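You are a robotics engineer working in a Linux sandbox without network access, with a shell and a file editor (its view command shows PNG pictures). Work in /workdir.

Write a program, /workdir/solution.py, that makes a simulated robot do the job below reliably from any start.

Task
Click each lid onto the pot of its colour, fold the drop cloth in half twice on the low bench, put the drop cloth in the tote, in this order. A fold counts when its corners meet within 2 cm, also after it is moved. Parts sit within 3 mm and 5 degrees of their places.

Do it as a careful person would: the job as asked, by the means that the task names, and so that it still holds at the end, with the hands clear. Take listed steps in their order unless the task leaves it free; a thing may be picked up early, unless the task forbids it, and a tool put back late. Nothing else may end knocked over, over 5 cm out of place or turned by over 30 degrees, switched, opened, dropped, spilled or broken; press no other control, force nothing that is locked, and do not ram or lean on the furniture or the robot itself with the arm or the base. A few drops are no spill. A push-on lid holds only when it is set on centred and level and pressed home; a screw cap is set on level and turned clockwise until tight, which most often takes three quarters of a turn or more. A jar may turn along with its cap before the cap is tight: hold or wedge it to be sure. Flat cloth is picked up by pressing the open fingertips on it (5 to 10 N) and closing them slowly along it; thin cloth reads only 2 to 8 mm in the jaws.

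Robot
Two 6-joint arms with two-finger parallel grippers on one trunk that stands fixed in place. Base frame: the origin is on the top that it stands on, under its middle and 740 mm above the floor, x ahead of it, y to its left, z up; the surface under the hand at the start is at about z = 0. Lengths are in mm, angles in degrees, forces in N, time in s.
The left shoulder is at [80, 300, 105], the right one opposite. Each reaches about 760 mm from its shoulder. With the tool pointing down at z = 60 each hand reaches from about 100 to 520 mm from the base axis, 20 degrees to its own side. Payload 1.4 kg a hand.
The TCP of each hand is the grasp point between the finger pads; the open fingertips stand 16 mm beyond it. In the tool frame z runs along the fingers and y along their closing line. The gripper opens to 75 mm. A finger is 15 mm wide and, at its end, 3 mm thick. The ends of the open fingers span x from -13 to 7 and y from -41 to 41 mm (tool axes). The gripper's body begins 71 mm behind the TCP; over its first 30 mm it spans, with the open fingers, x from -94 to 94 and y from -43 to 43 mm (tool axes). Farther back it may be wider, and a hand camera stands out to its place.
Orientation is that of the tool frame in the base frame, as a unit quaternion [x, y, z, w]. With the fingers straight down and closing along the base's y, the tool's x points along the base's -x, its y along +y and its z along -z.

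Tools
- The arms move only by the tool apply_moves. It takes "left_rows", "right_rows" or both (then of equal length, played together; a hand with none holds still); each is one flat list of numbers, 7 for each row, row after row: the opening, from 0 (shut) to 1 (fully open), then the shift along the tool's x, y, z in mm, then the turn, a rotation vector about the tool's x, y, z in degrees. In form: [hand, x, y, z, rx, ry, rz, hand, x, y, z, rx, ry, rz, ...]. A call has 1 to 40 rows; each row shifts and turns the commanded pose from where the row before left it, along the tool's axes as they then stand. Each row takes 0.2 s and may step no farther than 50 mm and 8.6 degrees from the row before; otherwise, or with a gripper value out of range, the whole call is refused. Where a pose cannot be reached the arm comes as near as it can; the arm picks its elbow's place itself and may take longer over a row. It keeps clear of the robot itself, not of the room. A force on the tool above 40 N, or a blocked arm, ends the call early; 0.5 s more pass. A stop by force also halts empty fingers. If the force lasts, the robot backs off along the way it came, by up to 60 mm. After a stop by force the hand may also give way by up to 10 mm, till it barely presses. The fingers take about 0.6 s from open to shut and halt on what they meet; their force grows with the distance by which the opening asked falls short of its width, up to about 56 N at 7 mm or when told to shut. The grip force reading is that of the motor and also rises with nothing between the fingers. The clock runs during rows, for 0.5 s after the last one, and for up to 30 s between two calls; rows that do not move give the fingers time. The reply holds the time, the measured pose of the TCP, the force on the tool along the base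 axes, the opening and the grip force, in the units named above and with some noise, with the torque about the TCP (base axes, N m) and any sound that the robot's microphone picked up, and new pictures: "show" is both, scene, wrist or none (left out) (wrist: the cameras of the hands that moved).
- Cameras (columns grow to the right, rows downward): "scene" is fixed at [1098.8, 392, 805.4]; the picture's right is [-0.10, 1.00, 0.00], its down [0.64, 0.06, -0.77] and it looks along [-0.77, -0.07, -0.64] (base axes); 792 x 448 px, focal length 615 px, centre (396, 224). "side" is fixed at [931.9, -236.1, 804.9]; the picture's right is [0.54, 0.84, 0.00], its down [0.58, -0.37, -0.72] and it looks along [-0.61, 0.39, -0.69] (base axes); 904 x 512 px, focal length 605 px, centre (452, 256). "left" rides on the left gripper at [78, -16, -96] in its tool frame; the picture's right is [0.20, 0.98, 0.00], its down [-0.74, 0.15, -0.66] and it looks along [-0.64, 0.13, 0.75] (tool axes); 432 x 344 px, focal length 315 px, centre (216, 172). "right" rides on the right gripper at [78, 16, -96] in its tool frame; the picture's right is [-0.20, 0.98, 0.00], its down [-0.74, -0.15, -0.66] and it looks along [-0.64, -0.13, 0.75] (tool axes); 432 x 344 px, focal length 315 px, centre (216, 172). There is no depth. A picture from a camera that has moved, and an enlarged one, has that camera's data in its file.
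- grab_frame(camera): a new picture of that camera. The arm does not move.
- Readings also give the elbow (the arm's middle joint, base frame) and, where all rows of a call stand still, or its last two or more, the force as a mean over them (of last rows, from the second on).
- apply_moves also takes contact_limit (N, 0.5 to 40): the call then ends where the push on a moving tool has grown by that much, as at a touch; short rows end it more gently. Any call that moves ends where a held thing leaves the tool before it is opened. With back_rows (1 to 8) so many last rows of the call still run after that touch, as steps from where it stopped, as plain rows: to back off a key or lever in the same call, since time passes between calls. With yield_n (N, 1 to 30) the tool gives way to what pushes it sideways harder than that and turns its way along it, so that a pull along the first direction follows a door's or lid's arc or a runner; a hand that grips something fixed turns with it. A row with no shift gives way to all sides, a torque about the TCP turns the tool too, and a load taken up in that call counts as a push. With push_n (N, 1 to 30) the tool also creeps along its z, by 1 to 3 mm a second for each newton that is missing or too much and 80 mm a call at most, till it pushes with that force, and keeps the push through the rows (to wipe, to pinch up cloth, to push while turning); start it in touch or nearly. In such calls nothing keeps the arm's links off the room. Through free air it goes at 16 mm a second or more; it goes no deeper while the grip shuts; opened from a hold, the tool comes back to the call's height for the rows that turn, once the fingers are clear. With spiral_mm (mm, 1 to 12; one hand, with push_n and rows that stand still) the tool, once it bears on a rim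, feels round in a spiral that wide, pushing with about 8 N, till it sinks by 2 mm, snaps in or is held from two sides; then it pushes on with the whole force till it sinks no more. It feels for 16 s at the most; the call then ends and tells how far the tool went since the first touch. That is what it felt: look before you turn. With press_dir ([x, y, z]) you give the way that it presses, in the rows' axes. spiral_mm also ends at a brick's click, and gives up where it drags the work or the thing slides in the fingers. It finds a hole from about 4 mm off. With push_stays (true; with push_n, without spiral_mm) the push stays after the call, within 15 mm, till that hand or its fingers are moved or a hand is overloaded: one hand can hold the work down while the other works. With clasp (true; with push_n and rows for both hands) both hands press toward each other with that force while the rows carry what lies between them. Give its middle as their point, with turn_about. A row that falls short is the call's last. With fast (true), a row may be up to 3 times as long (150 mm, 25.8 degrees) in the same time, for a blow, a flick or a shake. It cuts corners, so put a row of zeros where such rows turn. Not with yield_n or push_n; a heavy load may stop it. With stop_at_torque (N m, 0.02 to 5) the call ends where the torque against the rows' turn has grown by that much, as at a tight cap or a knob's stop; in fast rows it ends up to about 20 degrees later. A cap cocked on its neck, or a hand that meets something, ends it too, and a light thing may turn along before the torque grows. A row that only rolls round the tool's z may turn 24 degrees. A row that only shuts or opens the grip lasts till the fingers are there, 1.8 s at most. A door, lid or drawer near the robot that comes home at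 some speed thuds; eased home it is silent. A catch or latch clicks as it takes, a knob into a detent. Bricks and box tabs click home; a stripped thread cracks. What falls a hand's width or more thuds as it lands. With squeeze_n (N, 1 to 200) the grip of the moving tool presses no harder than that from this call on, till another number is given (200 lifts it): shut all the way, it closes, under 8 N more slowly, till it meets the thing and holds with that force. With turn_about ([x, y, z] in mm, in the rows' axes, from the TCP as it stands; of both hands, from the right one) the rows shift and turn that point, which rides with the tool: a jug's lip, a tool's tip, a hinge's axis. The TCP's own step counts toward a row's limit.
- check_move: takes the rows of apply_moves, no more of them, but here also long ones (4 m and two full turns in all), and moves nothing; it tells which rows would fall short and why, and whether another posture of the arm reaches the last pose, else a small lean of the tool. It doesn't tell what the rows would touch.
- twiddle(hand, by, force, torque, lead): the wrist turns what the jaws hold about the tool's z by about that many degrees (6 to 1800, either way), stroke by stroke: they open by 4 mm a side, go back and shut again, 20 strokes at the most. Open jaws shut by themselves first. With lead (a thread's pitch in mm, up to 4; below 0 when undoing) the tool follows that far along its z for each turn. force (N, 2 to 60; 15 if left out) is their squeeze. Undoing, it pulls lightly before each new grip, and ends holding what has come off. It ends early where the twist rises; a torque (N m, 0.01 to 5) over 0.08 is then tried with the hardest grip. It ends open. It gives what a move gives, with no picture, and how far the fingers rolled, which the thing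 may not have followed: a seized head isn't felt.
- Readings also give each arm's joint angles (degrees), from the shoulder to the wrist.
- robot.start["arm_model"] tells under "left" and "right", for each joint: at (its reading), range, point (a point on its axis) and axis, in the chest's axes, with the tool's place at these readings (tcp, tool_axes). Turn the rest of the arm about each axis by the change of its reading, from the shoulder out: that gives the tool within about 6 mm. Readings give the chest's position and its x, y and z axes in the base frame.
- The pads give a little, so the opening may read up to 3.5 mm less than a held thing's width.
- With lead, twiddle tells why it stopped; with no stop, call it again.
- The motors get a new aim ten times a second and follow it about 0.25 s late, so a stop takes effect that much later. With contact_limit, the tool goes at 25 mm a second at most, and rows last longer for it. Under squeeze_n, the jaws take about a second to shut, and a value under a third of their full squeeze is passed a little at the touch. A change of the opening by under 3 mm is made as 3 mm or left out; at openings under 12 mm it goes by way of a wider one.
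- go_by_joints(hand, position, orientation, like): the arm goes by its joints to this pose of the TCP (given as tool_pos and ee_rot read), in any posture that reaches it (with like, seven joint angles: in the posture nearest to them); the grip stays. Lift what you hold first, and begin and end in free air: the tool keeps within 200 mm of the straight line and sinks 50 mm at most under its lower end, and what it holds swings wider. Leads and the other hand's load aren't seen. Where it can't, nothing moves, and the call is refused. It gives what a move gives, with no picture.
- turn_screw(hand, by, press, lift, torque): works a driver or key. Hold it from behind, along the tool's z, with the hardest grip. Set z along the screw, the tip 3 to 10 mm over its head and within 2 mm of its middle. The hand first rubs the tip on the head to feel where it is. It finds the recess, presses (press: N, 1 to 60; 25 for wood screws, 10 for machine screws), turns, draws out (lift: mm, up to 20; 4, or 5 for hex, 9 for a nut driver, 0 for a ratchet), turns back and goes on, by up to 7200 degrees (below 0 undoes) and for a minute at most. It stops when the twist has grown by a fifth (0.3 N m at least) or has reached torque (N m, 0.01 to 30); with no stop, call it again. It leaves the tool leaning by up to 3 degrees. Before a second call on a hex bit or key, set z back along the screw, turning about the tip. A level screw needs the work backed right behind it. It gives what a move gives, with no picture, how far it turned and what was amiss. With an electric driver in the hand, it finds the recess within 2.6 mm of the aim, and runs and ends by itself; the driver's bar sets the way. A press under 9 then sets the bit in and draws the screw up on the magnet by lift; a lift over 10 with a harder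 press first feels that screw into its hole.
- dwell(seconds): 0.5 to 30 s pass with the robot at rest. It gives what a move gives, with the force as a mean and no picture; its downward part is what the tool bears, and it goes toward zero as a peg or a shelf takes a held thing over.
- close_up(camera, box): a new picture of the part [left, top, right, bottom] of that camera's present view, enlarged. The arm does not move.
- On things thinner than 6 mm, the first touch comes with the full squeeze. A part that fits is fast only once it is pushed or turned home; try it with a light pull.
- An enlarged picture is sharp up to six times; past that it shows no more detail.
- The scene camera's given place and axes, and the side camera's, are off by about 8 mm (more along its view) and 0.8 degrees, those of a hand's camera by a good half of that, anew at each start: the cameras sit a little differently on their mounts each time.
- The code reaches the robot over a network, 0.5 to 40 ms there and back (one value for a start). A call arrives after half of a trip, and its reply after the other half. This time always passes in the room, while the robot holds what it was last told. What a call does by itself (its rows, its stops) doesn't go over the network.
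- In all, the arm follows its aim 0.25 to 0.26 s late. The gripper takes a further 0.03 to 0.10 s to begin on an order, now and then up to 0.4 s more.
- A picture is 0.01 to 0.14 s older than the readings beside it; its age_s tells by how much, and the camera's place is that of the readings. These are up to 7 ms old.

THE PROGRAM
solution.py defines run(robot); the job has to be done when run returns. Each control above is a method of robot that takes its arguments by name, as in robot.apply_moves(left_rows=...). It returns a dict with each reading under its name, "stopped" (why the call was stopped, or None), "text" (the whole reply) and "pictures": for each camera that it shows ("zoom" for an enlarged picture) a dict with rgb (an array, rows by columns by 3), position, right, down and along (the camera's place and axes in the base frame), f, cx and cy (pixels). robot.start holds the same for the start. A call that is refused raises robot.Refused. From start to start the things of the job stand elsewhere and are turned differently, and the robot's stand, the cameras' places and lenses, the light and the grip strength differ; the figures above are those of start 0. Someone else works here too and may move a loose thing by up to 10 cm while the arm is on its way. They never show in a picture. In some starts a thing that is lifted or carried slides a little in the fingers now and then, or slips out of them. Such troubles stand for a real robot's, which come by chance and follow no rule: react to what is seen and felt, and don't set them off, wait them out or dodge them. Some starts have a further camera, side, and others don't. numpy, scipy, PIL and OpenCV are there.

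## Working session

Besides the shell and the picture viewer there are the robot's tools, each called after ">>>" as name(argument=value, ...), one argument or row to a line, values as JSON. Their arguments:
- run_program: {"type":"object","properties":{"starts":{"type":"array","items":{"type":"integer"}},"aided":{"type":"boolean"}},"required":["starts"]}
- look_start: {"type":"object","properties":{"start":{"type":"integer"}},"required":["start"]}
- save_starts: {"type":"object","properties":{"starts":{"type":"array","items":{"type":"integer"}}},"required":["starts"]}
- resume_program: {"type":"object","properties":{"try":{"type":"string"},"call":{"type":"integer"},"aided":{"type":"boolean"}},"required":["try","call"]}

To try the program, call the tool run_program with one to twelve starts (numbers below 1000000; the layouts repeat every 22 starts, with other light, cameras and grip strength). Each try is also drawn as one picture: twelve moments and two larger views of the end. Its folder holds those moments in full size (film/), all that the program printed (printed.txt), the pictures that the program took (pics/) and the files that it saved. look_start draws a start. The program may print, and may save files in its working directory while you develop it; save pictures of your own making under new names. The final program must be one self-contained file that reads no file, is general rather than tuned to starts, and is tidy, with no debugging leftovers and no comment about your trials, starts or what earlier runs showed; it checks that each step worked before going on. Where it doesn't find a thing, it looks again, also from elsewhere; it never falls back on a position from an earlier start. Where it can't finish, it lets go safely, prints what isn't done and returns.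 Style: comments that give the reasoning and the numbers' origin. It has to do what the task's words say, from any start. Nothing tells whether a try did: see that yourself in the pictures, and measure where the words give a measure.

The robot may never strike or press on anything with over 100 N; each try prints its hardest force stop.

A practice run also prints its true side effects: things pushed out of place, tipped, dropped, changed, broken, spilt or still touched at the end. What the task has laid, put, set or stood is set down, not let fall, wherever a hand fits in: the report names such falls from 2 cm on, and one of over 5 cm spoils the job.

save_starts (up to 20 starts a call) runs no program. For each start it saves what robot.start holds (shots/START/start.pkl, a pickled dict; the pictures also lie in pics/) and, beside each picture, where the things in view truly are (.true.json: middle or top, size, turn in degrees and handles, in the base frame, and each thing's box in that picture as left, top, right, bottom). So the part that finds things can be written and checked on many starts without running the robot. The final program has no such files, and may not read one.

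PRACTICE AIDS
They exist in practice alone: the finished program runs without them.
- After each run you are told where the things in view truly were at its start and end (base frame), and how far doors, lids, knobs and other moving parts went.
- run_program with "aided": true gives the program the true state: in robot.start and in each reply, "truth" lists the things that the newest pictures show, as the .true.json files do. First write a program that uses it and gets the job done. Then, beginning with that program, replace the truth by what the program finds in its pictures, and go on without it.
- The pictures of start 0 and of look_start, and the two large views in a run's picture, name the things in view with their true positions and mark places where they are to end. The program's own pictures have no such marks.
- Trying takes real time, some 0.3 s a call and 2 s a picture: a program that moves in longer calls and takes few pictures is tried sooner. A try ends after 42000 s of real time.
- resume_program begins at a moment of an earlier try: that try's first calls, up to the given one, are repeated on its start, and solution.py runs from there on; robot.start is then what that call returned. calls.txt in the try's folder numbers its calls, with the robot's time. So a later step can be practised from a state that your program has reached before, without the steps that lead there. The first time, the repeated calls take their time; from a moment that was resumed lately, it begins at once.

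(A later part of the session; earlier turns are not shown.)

View /workdir/view/a.png

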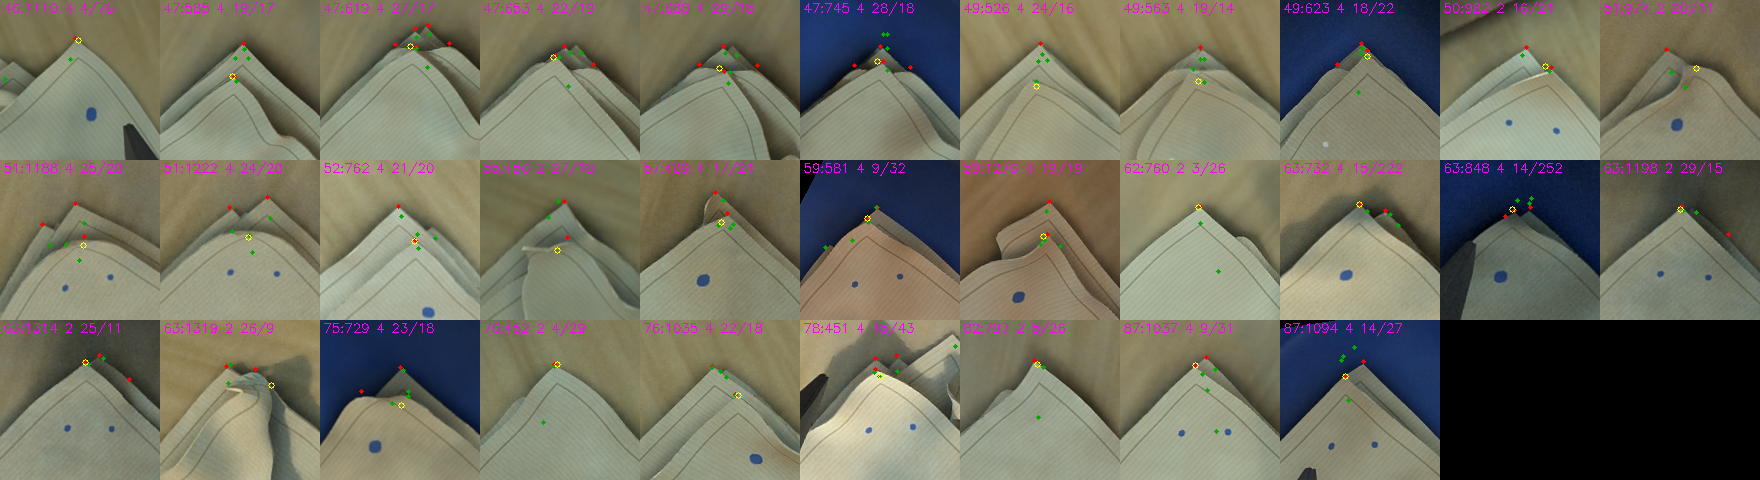

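```bash
cd /workdir; cat > /tmp/p.py <<'E'
from sub import *
g='g_chart.py';f='i_fold.py'
sub(g,'np.arange(-27, 27, 0.75))','np.arange(-45, 45, 0.75))')
sub(g,'fit.reshape(72, 72)','fit.reshape(72, 120)')
sub(g,'''        return ways[peaks.ravel()] if peaks.any() else Corner(UP, outline.inward).tips
''','''        if not peaks.any():
            return Corner(UP, outline.inward).tips
        # What shows right on the outermost corner's edge may be only the end of a bend, with the
        # tip tucked in toward the middle. Farther off it is a mere wave.
        tips = ways[peaks.ravel()]
        off, on = np.sort((tips - outline.outermost(tips)) @ outline.edges.T).T
        doubtful = (np.abs(off) < 3.5) & (on > 10)
        tucked = outline.outermost(tips) + np.outer(on, along(outline.inward))
        return np.where(doubtful[:, None], (tips + tucked) / 2, tips)[~doubtful | (on < 22)]
''')
E
PYTHONPATH=. python3 /tmp/p.py; python3 build.py exp/util.py; cd dev; python3 ly15.py; cat > lg.py <<'E'
from kept import *
import re
lib.note=lambda *a:None
from lib import *
room=lambda p:np.full(p.shape[:-1],99.)
for f in sorted(glob.glob('/workdir/runs/'+sys.argv[1]+'*/notes.txt')):
    run=f.split('/')[-2];L=open(f).read().split('\n');S={s.call:s for s in shots(run) if s.hand};on=False
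    for l in L:
        if '## creep' in l: on=True
        if '## laid' in l or '## trouble' in l: on=False
        p=re.search(r'^(\d+): stack (\S+) Corner\(\[(.*?)\] in (-?\d+).*expected \[(.*?)\]',l)
        if p: P=p
        q=re.search(r': placed .* lower Corner\(\[(.*?)\] in (-?\d+)',l)
        if q: C=Corner(np.r_[np.array(q[1].split(),float),1],int(q[2])*DEG)
        h=re.search(r'^(\d+): +# placed \w+ tip \[(.*?)\]',l)
        if h and on:
            R=turn(2,C.inward);o=run
            for s,tip,reach in ((S[int(P[1])],np.array(P[5].split(),float)+R@[46,0,21],65),(S[int(h[1])],C.place+R@np.array(h[2].split(),float),25)):
                ch=Chart(s,at_height(C.place,0),reach+60,room,.9);ch.hide(tip-17*R[:,0] if reach<30 else tip-20*R[:,0],R[:,0]);c=ch.stack(C,reach)
                T=s.corners[np.argsort(s.corners[:,2]+(s.corners@R[:,0])/2)[:1]]
                o+=' | old %s new %s'%(((T-C.place)@R)[0,:2].round(),c and ((T-c.place)@R)[0,:2].round())
            print(o)
E
python3 lg.py 117; cd ..; python3 build.py
```

```text
[[15, 9], [12, 46]]
117_start67 | old [ 6. 12.] new [ 6. 17.] | old [ 6. 15.] new [4. 4.]
117_start67 | old [5. 0.] new [ 7. -2.] | old [-6.  9.] new [ 6. -2.]
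117_start70 | old [5. 2.] new [4. 4.] | old [ 6. 10.] new [5. 1.]
117_start72 | old [9. 4.] new [9. 3.] | old [10.  5.] new [10.  5.]
117_start75 | old [11. -1.] new [ 4. -1.] | old [11. -1.] new [ 4. -1.]
117_start76 | old [5. 3.] new [6. 3.] | old [5. 6.] new [4. 3.]
117_start76 | old [5. 2.] new [4. 1.] | old [5. 9.] new [ 4. -1.]
117_start78 | old [8. 4.] new [ 17. -11.] | old [7. 1.] new [7. 1.]
117_start78 | old [ 9. -2.] new [ 9. -2.] | old [ -3. -17.] new [ 7. -0.]
117_start82 | old [-42.  47.] new [ 6. -3.] | old [-42.  45.] new None
117_start87 | old [8. 2.] new [7. 2.] | old [ 3. -4.] new [5. 2.]
117_start87 | old [8. 2.] new [8. 2.] | old [ 9. 10.] new [6. 2.]
```

View /workdir/view/a.png

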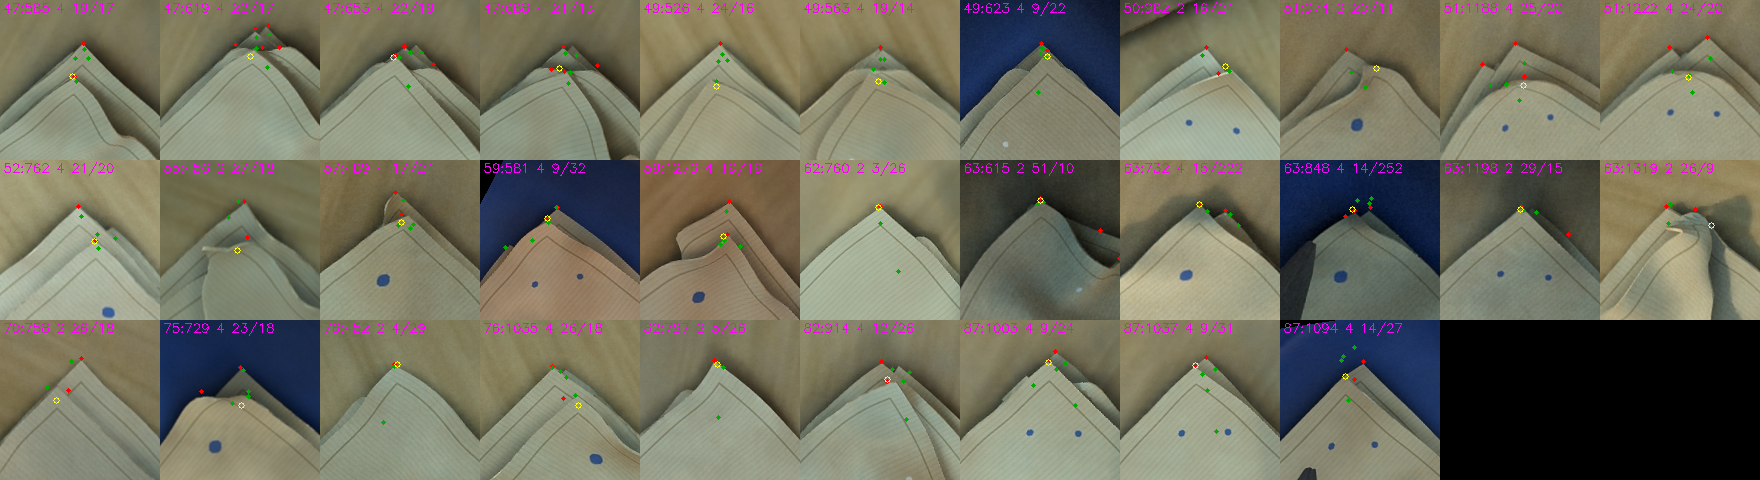

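```bash
cd /workdir; ls; cat mk.sh; cat stat.sh; cat full.sh; ls exp | head -50; wc -l solution.py
```

```text
bak
build.py
cl.sh
dev
exp
full.sh
lab1.sh
lab2.sh
lab3.sh
mk.sh
pics
runs
shots
solution.py
src
start0
stat.sh
sub.py
truth.py
view
cd /workdir; cat exp/util.py - > exp/_x.py; python3 build.py exp/_x.py
# dev build that never gives an attempt up, goes on folding anew, and stops hard at a clock limit
cd /workdir; (cat exp/lab_two.py; sed 's/^def run(robot)/def run0(robot)/' src/z_run.py; cat <<F
LIMIT=${1:-1900};PATIENCE=9999;LIDS=${2:-1}
class Over(BaseException): pass
_take2=Mover.take
def take2(s,r):
    _take2(s,r)
    if r['clock']>LIMIT: raise Over
Mover.take=take2
def main(robot):
    m=Stower(robot)
    try:
        m.survey()
        if LIDS: print(m.fit_lids())
        save(m,'lids')
        while m.reply['clock']<LIMIT-450: note('RESULT',put_cloth_away(m))
    except Over: print('limit')
F
) | sh mk.sh
cd /workdir; (sed 's/^def run(robot)/def main(robot)/' src/z_run.py; echo "PATIENCE = ${1:-1200}") | sh mk.sh
_x.py
c0.py
c1.py
cross.py
e1.py
e2.py
e3.py
e4.py
f1.py
f2.py
f3.py
i1_full.py
lab_crease.py
lab_cross.py
lab_drag.py
lab_draw.py
lab_flip.py
lab_iron.py
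lab_nip.py
lab_pinch.py
lab_stow.py
lab_sweep.py
lab_turn.py
lab_twist.py
lab_two.py
lab_way.py
m_draw.py
m_match.py
m_skim.py
m_twist.py
n1.py
n2.py
sol020.py
util.py
3766 solution.py
```

```bash
cd /workdir; cp -r src bak/src_119; cp solution.py bak/solution_plain_119.py; printf 'def run(robot):\n    pass\n' > solution.py; ls runs | tail -3; head -3 runs/118*/calls.txt
```

```text
117_start86
117_start87
118_start66
1 1.4 s apply_moves
```

>>> resume_program(
  try="117_start66",
  call=1,
)

```text
start 66: the program ran to its end; ended at 1 s after 0 calls; force stops 0; side effects: none; picture: runs/119_start66/film.png
truly, at the start (base frame, mm): pot lid middle [405.0, -89.0, 19.0], turned 90.0 degrees; pot lid middle [483.0, -112.0, 19.0], turned 87.0 degrees; pot lid middle [245.0, -89.0, 19.0], turned 90.0 degrees; pot lid middle [325.0, -89.0, 19.0], turned 90.0 degrees; drop cloth middle [383.0, 276.0, 29.0], its own corners [[292.0, 377.0, 1.0], [366.0, 292.0, 1.0], [316.0, 182.0, 6.0], [492.0, 251.0, 2.0]], 16% lying open; low bench top [200.0, 330.0, 0.0], turned 90.0 degrees; tote top [348.0, 734.0, 4.0], turned 92.0 degrees; paint pot board middle [365.0, -35.0, 9.0], turned 90.0 degrees; paint pot strip middle [365.0, 1.0, 33.0], turned 90.0 degrees
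truly, at the end (base frame, mm): pot lid middle [405.0, -89.0, 19.0], turned 90.0 degrees; pot lid middle [483.0, -112.0, 19.0], turned 87.0 degrees; pot lid middle [245.0, -89.0, 19.0], turned 90.0 degrees; pot lid middle [325.0, -89.0, 19.0], turned 90.0 degrees; drop cloth middle [383.0, 276.0, 29.0], its own corners [[292.0, 377.0, 1.0], [366.0, 292.0, 1.0], [316.0, 182.0, 6.0], [492.0, 251.0, 2.0]], 16% lying open; low bench top [200.0, 330.0, 0.0], turned 90.0 degrees; tote top [348.0, 734.0, 4.0], turned 92.0 degrees; paint pot board middle [365.0, -35.0, 9.0], turned 90.0 degrees; paint pot strip middle [365.0, 1.0, 33.0], turned 90.0 degrees
```

```bash
cd /workdir; cp bak/solution_plain_119.py solution.py; wc -l src/*; cat src/z_run.py; cat src/g_chart.py | cut -c1-170
```

```text
   336 src/a_core.py
   312 src/b_motion.py
   383 src/c_sight.py
   403 src/d_survey.py
   329 src/e_lids.py
   247 src/f_hands.py
   378 src/g_chart.py
   613 src/h_spread.py
   633 src/i_fold.py
   179 src/j_stow.py
    39 src/z_run.py
  3852 total


# ----------------------------------------------------------------------------
# The job
# ----------------------------------------------------------------------------

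def put_cloth_away(worker):
    """Gives what could not be done. After a setback the cloth is taken up as it lies."""
    for attempt in itertools.count(1):
        try:
            if not any(arm.hold for arm in worker.arms):
                worker.look_for_tote()
            return worker.stow(worker.fold_again(worker.fold_once()))
        except SETBACKS as trouble:
            note('TROUBLE', trouble, '' if isinstance(trouble, Trouble) else traceback.format_exc())
            see(worker, 'trouble')
            last = worker.reply["clock"] > PATIENCE or attempt > 60
            with suppress(*SETBACKS):
                worker.regroup(last)
            if last:
                return [f"the cloth is not folded and stowed: {trouble}"]


def do_job(worker):
    """Gives what could not be done."""
    for _ in range(3):
        with suppress(*SETBACKS):
            worker.survey()
            break
    else:
        return ["the whole job, since the cameras do not find the pots"]
    undone = worker.fit_lids()
    save(worker, 'lids')
    return undone + put_cloth_away(worker)


def run(robot):
    undone = do_job(Stower(robot))
    print("Not done: " + "; ".join(undone) if undone else "Done.")


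# ----------------------------------------------------------------------------
# Seeing the cloth on the bench
# ----------------------------------------------------------------------------

HEM = 9.0  # a dark stitch line runs this far inside each edge


def spread_of(places):
    return norm(places[:, None] - places).max(initial=0)


def middle_of(places):
    """Halfway between the two places that lie farthest apart."""
    return places[list(divmod(norm(places[:, None] - places).argmax(), len(places)))].mean(0)


def shift_onto(few, many, guess):
    """The shift that lays a few corners on their like among many, if there is one near this guess."""
    shifts = (many[:, None] - few).reshape(-1, 3)
    misses = [norm((few + shift)[:, None] - many).min(1).mean() + norm(shift - guess) / 2 for shift in shifts]
    return shifts[np.argmin(misses)] if min(misses, default=np.inf) < 9 else guess


class Corner:
    """A corner of the cloth's outline; inward is the heading of its bisector. So much of each
    edge as blunt tells is missing next to the apex, where the tip is tucked under."""

    def __init__(self, place, inward, blunt=0.0):
        self.place, self.inward, self.blunt = at_height(place, 1.0), inward, blunt
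        self.angle = 90 * DEG
        self.straight = 0.0  # the share of the worse edge that lies on a line
        self.hems = np.zeros(2)  # how dark the stitch lines are, right and left
        # In a stack, the ways from the apex to the corners of the top layer, of all that show
        # and of those that were covered. A lone corner lies 2 mm inside its outline's apex.
        self.top = None
        self.tips = self.under = 2 * along(inward)[None]
        self.tuck = 0.0  # how far inside the meeting of its edges the top layer's bent tip lies
        self.height = 1.0  # at which a slanting view has to chart the top layer

    def edge(self, side):
        """The way along the right (-1) or left (1) edge, and the way out over it."""
        way = self.inward + side * self.angle / 2
        return along(way), along(way + side * np.pi / 2)

    @property
    def edges(self):
        return np.array([self.edge(side)[0] for side in (-1, 1)])

    def outermost(self, ways):
        return ways[(ways @ along(self.inward)).argmin()]

    @property
    def top_tip(self):
        return self.tips.mean(0) if self.top is None else self.top + self.tuck * along(self.inward)

    @property
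    def lower_tips(self):
        return self.tips if self.top is None or self.tuck > 9 else self.tips[norm(self.tips - self.top) > 5]

    @property
    def known(self):
        return np.vstack([self.under, self.top_tip, self.tips])

    @property
    def pair(self):
        """The lower and the top corner in a stack of two. A covered one lies inside the top layer's
        edges; the place where it was last seen is no surer than the aim, so both count."""
        top = self.top_tip
        jut = ((top - self.tips) @ self.edges.T).max(1)
        covered = top + np.clip(0.7 * (self.under[0] - top) @ self.edges.T, 0, 15) @ self.edges
        return np.array([self.tips[jut.argmax()] if jut.max() > 2.5 else covered, top])

    def cover(self, ways):
        """Notes the ways to covered corners; they cannot lie outside the outline."""
        self.under = np.maximum(ways @ self.edges.T, (self.tips @ self.edges.T).min(0, initial=0)) @ self.edges

    @property
    def rest(self):
        """The known corners but for the top layer's."""
        return np.vstack([self.under, self.lower_tips])

    @property
    def gap(self):
        """How far the top layer's corner lies from the farthest of the others."""
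        return np.inf if self.top is None else norm(self.known - self.top_tip).max()

    @property
    def square(self):
        return abs(self.angle - 90 * DEG) < 14 * DEG and self.straight > 0.6

    @property
    def hemmed(self):
        """Only a true corner that lies about flat shows the stitch line along both edges."""
        return self.hems.min() > 0.013

    @property
    def flat(self):
        return self.hemmed and 55 < self.angle / DEG < 117 and self.straight > 0.25

    @property
    def likely(self):
        """Worth a closer look; from afar the stitches are faint."""
        return self.flat or self.square and (self.hems.min() > 0.005 or self.hems.max() > 0.02)

    def __repr__(self):
        return '%s(%s in %.0f angle %.0f straight %.2f hems %s)' % ('Blunt' if self.blunt else 'Corner', self.place[:2], self.inward / DEG, self.angle / DEG, self.straigh


class Chart:
    """A square of the bench as seen from above, drawn from one picture."""

    def __init__(self, shot, centre, half, room, step=1.0, z=1.0, on_blue=False):
        self.shot, self.step = shot, step
        count = len(np.arange(-half, half + 1, step))
        self.places = square_round(centre, half, step, z).reshape(count, count, 3)
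        # Things up to the pots' and the tote's height may stand in the line of sight.
        way = shot.place - self.places
        self.seen = shot.sees(self.places)
        for up in (0,) if on_blue else (0, 30, 62):
            self.seen &= room(self.places + way * up / way[..., 2:]) > 4
        blur = max(0.6, 0.5 * step / shot.mm_per_pixel(centre))
        rgb = cv2.GaussianBlur(shot.rgb.astype(np.float32), (0, 0), blur)
        red, self.light, blue = (np.log(shot.sample(rgb[..., c], self.places) + 6) for c in range(3))
        # Cloth that faces up is about 0.25 paler than the wood. The weight of red is the one
        # at which the warm sun and its shadows cancel.
        self.pale = blue - 0.75 * red
        self.pale -= self.level_of_wood()
        if on_blue:
            # Even in deep shade the tote is over twice as blue as it is red.
            self.pale = np.clip(0.11 + 0.4 * (0.7 - blue + red), 0, 0.25)
        self.cloth = np.clip((self.pale - 0.05) / 0.12, 0, 1) * self.seen
        self.bare = self.seen  # where an outline on the bench can be told

    def level_of_wood(self):
        """A plane through the commonest low values; sheen and lens shade tilt it."""
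        if self.seen.sum() < 200:
            return 0.0
        offsets = (self.places - self.places.mean((0, 1)))[..., :2] / 100
        terms = np.dstack([offsets, np.ones(self.seen.shape)])
        level = np.percentile(self.pale[self.seen], 30)
        for _ in range(5):
            wood = self.seen & (np.abs(self.pale - level) < 0.08)
            a = terms[wood]
            level = terms @ np.linalg.solve(a.T @ a + np.diag([0.03, 0.03, 1e-6]) * (len(a) + 1),
                                            a.T @ self.pale[wood])
        return level

    def hide(self, place, way):
        """Leaves out the outline of cloth that hangs from this place and runs this way."""
        passing = self.places + (self.shot.place - self.places) * place[2] / self.shot.place[2]
        self.bare = self.seen & ((passing - place) @ way < 0)
        self.cloth *= self.bare

    def at(self, image, points):
        index = (np.asarray(points) - self.places[0, 0]) / self.step
        return map_coordinates(image, [index[..., 0], index[..., 1]], float, order=1)

    def corner_fits(self, places, headings, lengths):
        """How well right angles at these places, facing these ways, part cloth from wood. An
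        edge counts as far as both its sides are in view; 12 mm of it give a fit of 0.7."""
        fits = []
        for way in headings:
            sides = []
            for side in (-1, 1):
                ahead, out = Corner(UP, way).edge(side)
                edge = places[:, None] + lengths[:, None] * ahead
                inner, outer = edge - 3.5 * out, edge + 4 * out
                seen = self.at(self.bare, inner) * self.at(self.bare, outer)
                steps = (self.at(self.cloth, inner) - self.at(self.cloth, outer)) * seen
                beyond = places[:, None] + np.arange(-9, 4, 4)[:, None] * ahead + 4 * out
                sides.append(steps.sum(1) / (seen.sum(1) + 1.2) - 0.3 * self.at(self.cloth, beyond).mean(1))
            fits.append(np.minimum(*sides))
        return np.array(fits)

    def stack(self, expected, reach):
        """The outline's corner where several layers lie on each other, or None."""
        places = square_round(expected.place, reach, max(1.5, reach / 35), 1.0)
        headings = expected.inward + np.arange(-21, 22, 3) * DEG
        fits = self.corner_fits(places, headings, np.arange(7, 56, 4))
        way, k = np.nonzero(fits > fits.max() - 0.06)
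        close = norm(places[k] - places[fits.max(0).argmax()]) < 12
        corner = Corner(places[k[close]].mean(0), headings[way[close]].mean())
        corner.hems = np.array([self.stitches(corner, side) for side in (-1, 1)])
        corner.top, corner.tips, corner.under = expected.top, expected.tips, expected.under
        corner.tuck, corner.height = expected.tuck, expected.height
        note('stack', fits.max(), corner, 'expected', expected.place)
        # A ragged outline will do, if the stitch lines bear it out.
        return corner if fits.max() > (0.33 if corner.hems.min() > 0.0045 else 0.5) else None

    def missing(self, corner):
        """How much of a lone corner's tip is bent away."""
        return self.at(self.bare - self.cloth, corner.place + np.outer(np.arange(0.5, 26), along(corner.inward))).sum()

    def anchor(self, outline):
        """Shifts an outline that was measured in another view, till its top layer's corner lies
        where this view has it. Where a layer juts out, the apex differs from view to view."""
        here = None if outline.top is None else self.top_corner(outline)
        note('anchor', None if here is None else (here - outline.top) @ turn(2, outline.inward))
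        if here is not None and norm(here - outline.top) < 14:
            outline.place = outline.place + here - outline.top

    def shift_of_tips(self, outline, tips):
        """How much farther from its apex this view has a stack's outermost corners than another."""
        ways = along(outline.inward + np.array([-25, 25]) * DEG)
        here, there = (seen[(seen @ ways.T).argmin(0)].mean(0) for seen in (self.tips(outline), tips))
        note('tips shift', (here - there) @ turn(2, outline.inward))
        return (here - there) * (norm(here - there) < 14)

    def tips(self, outline):
        """The ways from a stack's apex to all corners that show. Even in the shade of those above
        it, a layer is lighter than what lies right beside its edge."""
        ahead, across = grid(np.arange(-18, 36, 0.75), np.arange(-45, 45, 0.75))
        ways = np.c_[ahead, across, 0 * ahead] @ turn(2, outline.inward).T
        light, sides = self.light + 0.3 * self.pale, []
        for side, off in itertools.product((-1, 1), np.arange(-20, 21, 10) * DEG):
            way, out = Corner(UP, outline.inward + off).edge(side)
            edge = outline.place + ways[:, None] + np.outer(np.arange(2, 8), way)
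            inner, near, far = (self.at(light, edge + k * out) for k in (-1, 1, 2.5))
            # Beside a stitch line or a soft shadow the light would go on changing.
            steps = np.clip((inner - near - np.abs(near - far)) / 0.06, -0.5, 1)
            sides.append((steps * self.at(self.bare, edge + 2.5 * out)).mean(1))
        fit = np.minimum(sides[:5], maximum_filter1d(sides[5:], 5, 0)).max(0)
        fit *= self.at(cv2.dilate(self.cloth, self.disc(7)), outline.place + ways) > 0.5
        fit = cv2.GaussianBlur(fit.reshape(72, 120), (0, 0), 0.5)
        peaks = (fit >= cv2.dilate(fit, np.ones((9, 9)))) & (fit > 0.74)
        if not peaks.any():
            return Corner(UP, outline.inward).tips
        # What shows right on the outermost corner's edge may be only the end of a bend, with the
        # tip tucked in toward the middle. Farther off it is a mere wave.
        tips = ways[peaks.ravel()]
        off, on = np.sort((tips - outline.outermost(tips)) @ outline.edges.T).T
        doubtful = (np.abs(off) < 3.5) & (on > 10)
        tucked = outline.outermost(tips) + np.outer(on, along(outline.inward))
        return np.where(doubtful[:, None], (tips + tucked) / 2, tips)[~doubtful | (on < 22)]

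    def top_corner(self, outline):
        """The way from a stack's apex to its top layer's corner, or None if that is turned over
        or far off. Of all the dark lines there, its two stitch lines are the innermost."""
        steps = np.arange(0, 95, 0.5)
        right, left = outline.edges
        apart = max(2.0, 2.2 * self.shot.mm_per_pixel(outline.place))
        fits = []
        for ahead, across in ((right, left), (left, right)):
            points = outline.place + steps[:, None, None] * ahead + steps[:, None] * across
            middle, *sides = (self.at(self.light, points + k * apart * across) for k in (0, -1, 1))
            dark = np.clip((np.minimum(*sides) - middle) / 0.03 - 0.3, 0, 1) * self.at(self.bare, points)
            # How well a wavy line runs on from each place, over the next 20 mm or so.
            fit = np.zeros_like(dark)
            for k in range(len(steps) - 2, -1, -1):
                fit[k] = 0.975 * maximum_filter1d(fit[k + 1], 1 + k % 2 * 2) + 0.025 * dark[k]
            fits.append(fit)
        fit = np.minimum(fits[0], fits[1].T)
        peaks = (fit >= cv2.dilate(fit, np.ones((13, 13)))) & (fit > 0.46)
        note('top fit', fit.max(), fit[peaks] * 100)
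        if not peaks.any():
            return None
        # The fit peaks some 2.5 mm short of where the lines meet.
        return (steps[max(np.argwhere(peaks), key=sum)] + 2.5 - HEM) @ [right, left]

    def bend(self, outline):
        """How far inside its corner a stack's top layer ends bluntly, or 0."""
        depth, skew = grid(np.arange(4, 20, 0.5), np.arange(-20, 21, 10) * DEG)
        inward = along(outline.inward + skew)[:, None]
        line = (outline.place + outline.top + depth[:, None, None] * along(outline.inward)
                + np.arange(-7, 8)[:, None] * np.cross(UP, inward))
        deep, inner, near, far = (self.at(self.light + 0.3 * self.pale, line + k * inward) for k in (3, 1.2, -1.2, -3))
        steps = np.clip((inner - near - np.abs(deep - inner) - np.abs(near - far)) / 0.12, -0.5, 1).mean(1)
        return depth[steps.argmax()] * (steps.max() > 0.55)

    def read_layers(self, stack):
        """Notes the corners that show in a steep view of a stack."""
        stack.top, stack.tips, stack.tuck = self.top_corner(stack), self.tips(stack), 0.0
        if stack.top is not None:
            bend, ways = self.bend(stack), stack.tips - stack.top
            # A tip that is tucked under lies a third farther in than its bend. One that does not
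            # show stands up, which takes it as far from the others as 5 mm would.
            stack.tuck = 1.35 * bend or 5.0 * (norm(ways).min() > 5)
            # The ends of a bend, and creases, look like tips.
            false = (ways @ along(stack.inward) > max(bend - 3, 5)) & ((ways @ stack.edges.T).min(1) > -4)
            stack.tips = stack.top_tip[None] if false.all() else stack.tips[~false]

    def best_fits(self, apexes, headings, blunt):
        """The four best corners with their apex in this mask."""
        every = max(1, round((2 + blunt / 20) / self.step))
        places = self.places[::every, ::every][apexes[::every, ::every]]
        fits = self.corner_fits(places, headings, blunt + np.arange(7, 40, 4))
        found = []
        while fits.size and fits.max() > 0.45 and len(found) < 4:
            way, k = np.unravel_index(fits.argmax(), fits.shape)
            found.append(self.refine(Corner(places[k], headings[way], blunt)))
            fits[:, norm(places - places[k]) < 22] = 0
        return found

    def corners(self, near, reach, inward, spread):
        """The corners within reach of a place that face about this way, the best first."""
        cloth = (self.cloth > 0.5).astype(np.uint8)
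        rim = cv2.morphologyEx(cloth, cv2.MORPH_GRADIENT, np.ones((5, 5), np.uint8)) > 0
        outside = np.minimum(cv2.distanceTransform(1 - cloth, cv2.DIST_L2, 3), 99) * self.step
        within = self.seen & (norm((self.places - near)[..., :2]) < reach)
        headings = inward + np.arange(-spread, spread + DEG, 8 * DEG)
        found = self.best_fits(within & rim, headings, 0)
        for corner in self.best_fits(within & (outside > 4) & (outside < 24), headings, 22):
            corner.place += (self.at(outside, corner.place[None]) - 3) * along(corner.inward)
            if corner.flat and corner.square and all(norm(corner.place - other.place) > 25
                                                     for other in found if other.flat):
                found.append(corner)
        return sorted(found, key=lambda c: (c.flat, c.square), reverse=True)

    def refine(self, corner):
        """Lays the corner's two edges on the steepest steps from cloth to wood."""
        lengths = corner.blunt + np.arange(5, 46, 1.5)
        for reach in (6, 3):
            steps = np.arange(-reach - 2, reach + 2.1, 0.5)
            lines, shares = [], []
            for side in (-1, 1):
                ahead, out = corner.edge(side)
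                points = corner.place + lengths[:, None, None] * ahead + steps[:, None] * out
                pale = self.at(self.pale, points)
                drop = pale[:, :-6] - pale[:, 6:]
                found = steps[3:-3][drop.argmax(1)]
                seen = self.at(self.seen, points).min(1) > 0.9
                sharp = seen & (drop.max(1) > 0.06)
                weights, line = sharp.astype(float), np.zeros(2)
                terms = np.c_[np.ones(len(lengths)), lengths / 25]
                for _ in range(4):
                    weighted = terms.T * weights
                    line = np.linalg.solve(weighted @ terms + 0.02 * np.eye(2), weighted @ found)
                    weights = sharp / (1 + (found - terms @ line) ** 2)
                shares.append((weights > 0.35).sum() / max(seen.sum(), 14))
                lines.append((corner.place + line[0] * out, unit(ahead + line[1] / 25 * out)))
            (a, right), (b, left) = lines
            shift = np.linalg.solve(np.c_[right[:2], -left[:2]], (b - a)[:2])[0]
            corner.place, corner.inward = a + shift * right, heading(right + left)
            corner.angle, corner.straight = np.arccos(right @ left), min(shares)
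        corner.hems = np.array([self.stitches(corner, side) for side in (-1, 1)])
        return corner

    def stitches(self, corner, side):
        """How much darker than its two sides the best wavy line just inside an edge is."""
        ahead, out = corner.edge(side)
        points = (corner.place + (0.7 * corner.blunt + np.arange(13, 47, 1.5))[:, None, None] * ahead
                  - (HEM + np.arange(-5, 6.1, 0.5))[:, None] * out)
        apart = max(2.0, 2.2 * self.shot.mm_per_pixel(corner.place)) * out
        middle, *sides = (self.at(self.light, points + k * apart) for k in (0, -1, 1))
        seen = self.at(self.seen, points).min(1) > 0.9
        # Clipped, so that a short, dark crease does not pass for a line.
        sums = np.zeros(points.shape[1])
        for darkness in np.clip(np.minimum(*sides) - middle, -0.02, 0.03)[seen]:
            sums = darkness + maximum_filter1d(sums, 3)
        return sums.max() / max(seen.sum(), 12)

    def disc(self, radius):
        return cv2.getStructuringElement(cv2.MORPH_ELLIPSE, (2 * round(radius / self.step) + 1,) * 2)

    def silhouette(self):
        """Where crumpled cloth hides the wood, and where that can be told. Its shaded sides
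        are not pale, but sharp edges enclose them. The wood's grain runs along y."""
        smooth = cv2.GaussianBlur(self.pale, (0, 0), 1.5 / self.step)
        slope_x, slope_y = np.gradient(smooth, self.step)
        slope = np.hypot(0.5 * slope_x, slope_y)
        sure = cv2.erode(self.seen.astype(np.uint8), self.disc(5)) > 0
        grain = np.median(slope[sure]) if sure.any() else 0
        mask = sure & ((slope > max(0.012, 5 * grain)) | (smooth > 0.13))
        mask = cv2.morphologyEx(mask.astype(np.uint8), cv2.MORPH_CLOSE, self.disc(6))
        mask = cv2.erode(binary_fill_holes(mask).astype(np.uint8), self.disc(2))
        return cv2.morphologyEx(mask, cv2.MORPH_OPEN, self.disc(4)), sure


def cloth_places(charts):
    """The largest patch that most of these charts show as cloth. What stands high above the
    bench falls on other places in each view, and is voted out."""
    masks, sure = np.array([chart.silhouette() for chart in charts]).swapaxes(0, 1)
    cloth = (masks & sure).sum(0) > 0.6 * sure.sum(0)
    labels = cv2.connectedComponents(cv2.dilate(cloth.astype(np.uint8), charts[0].disc(8)))[1]
    largest = np.bincount(labels[cloth], minlength=1).argmax()
    return charts[0].places[cloth & (labels == largest)]
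```

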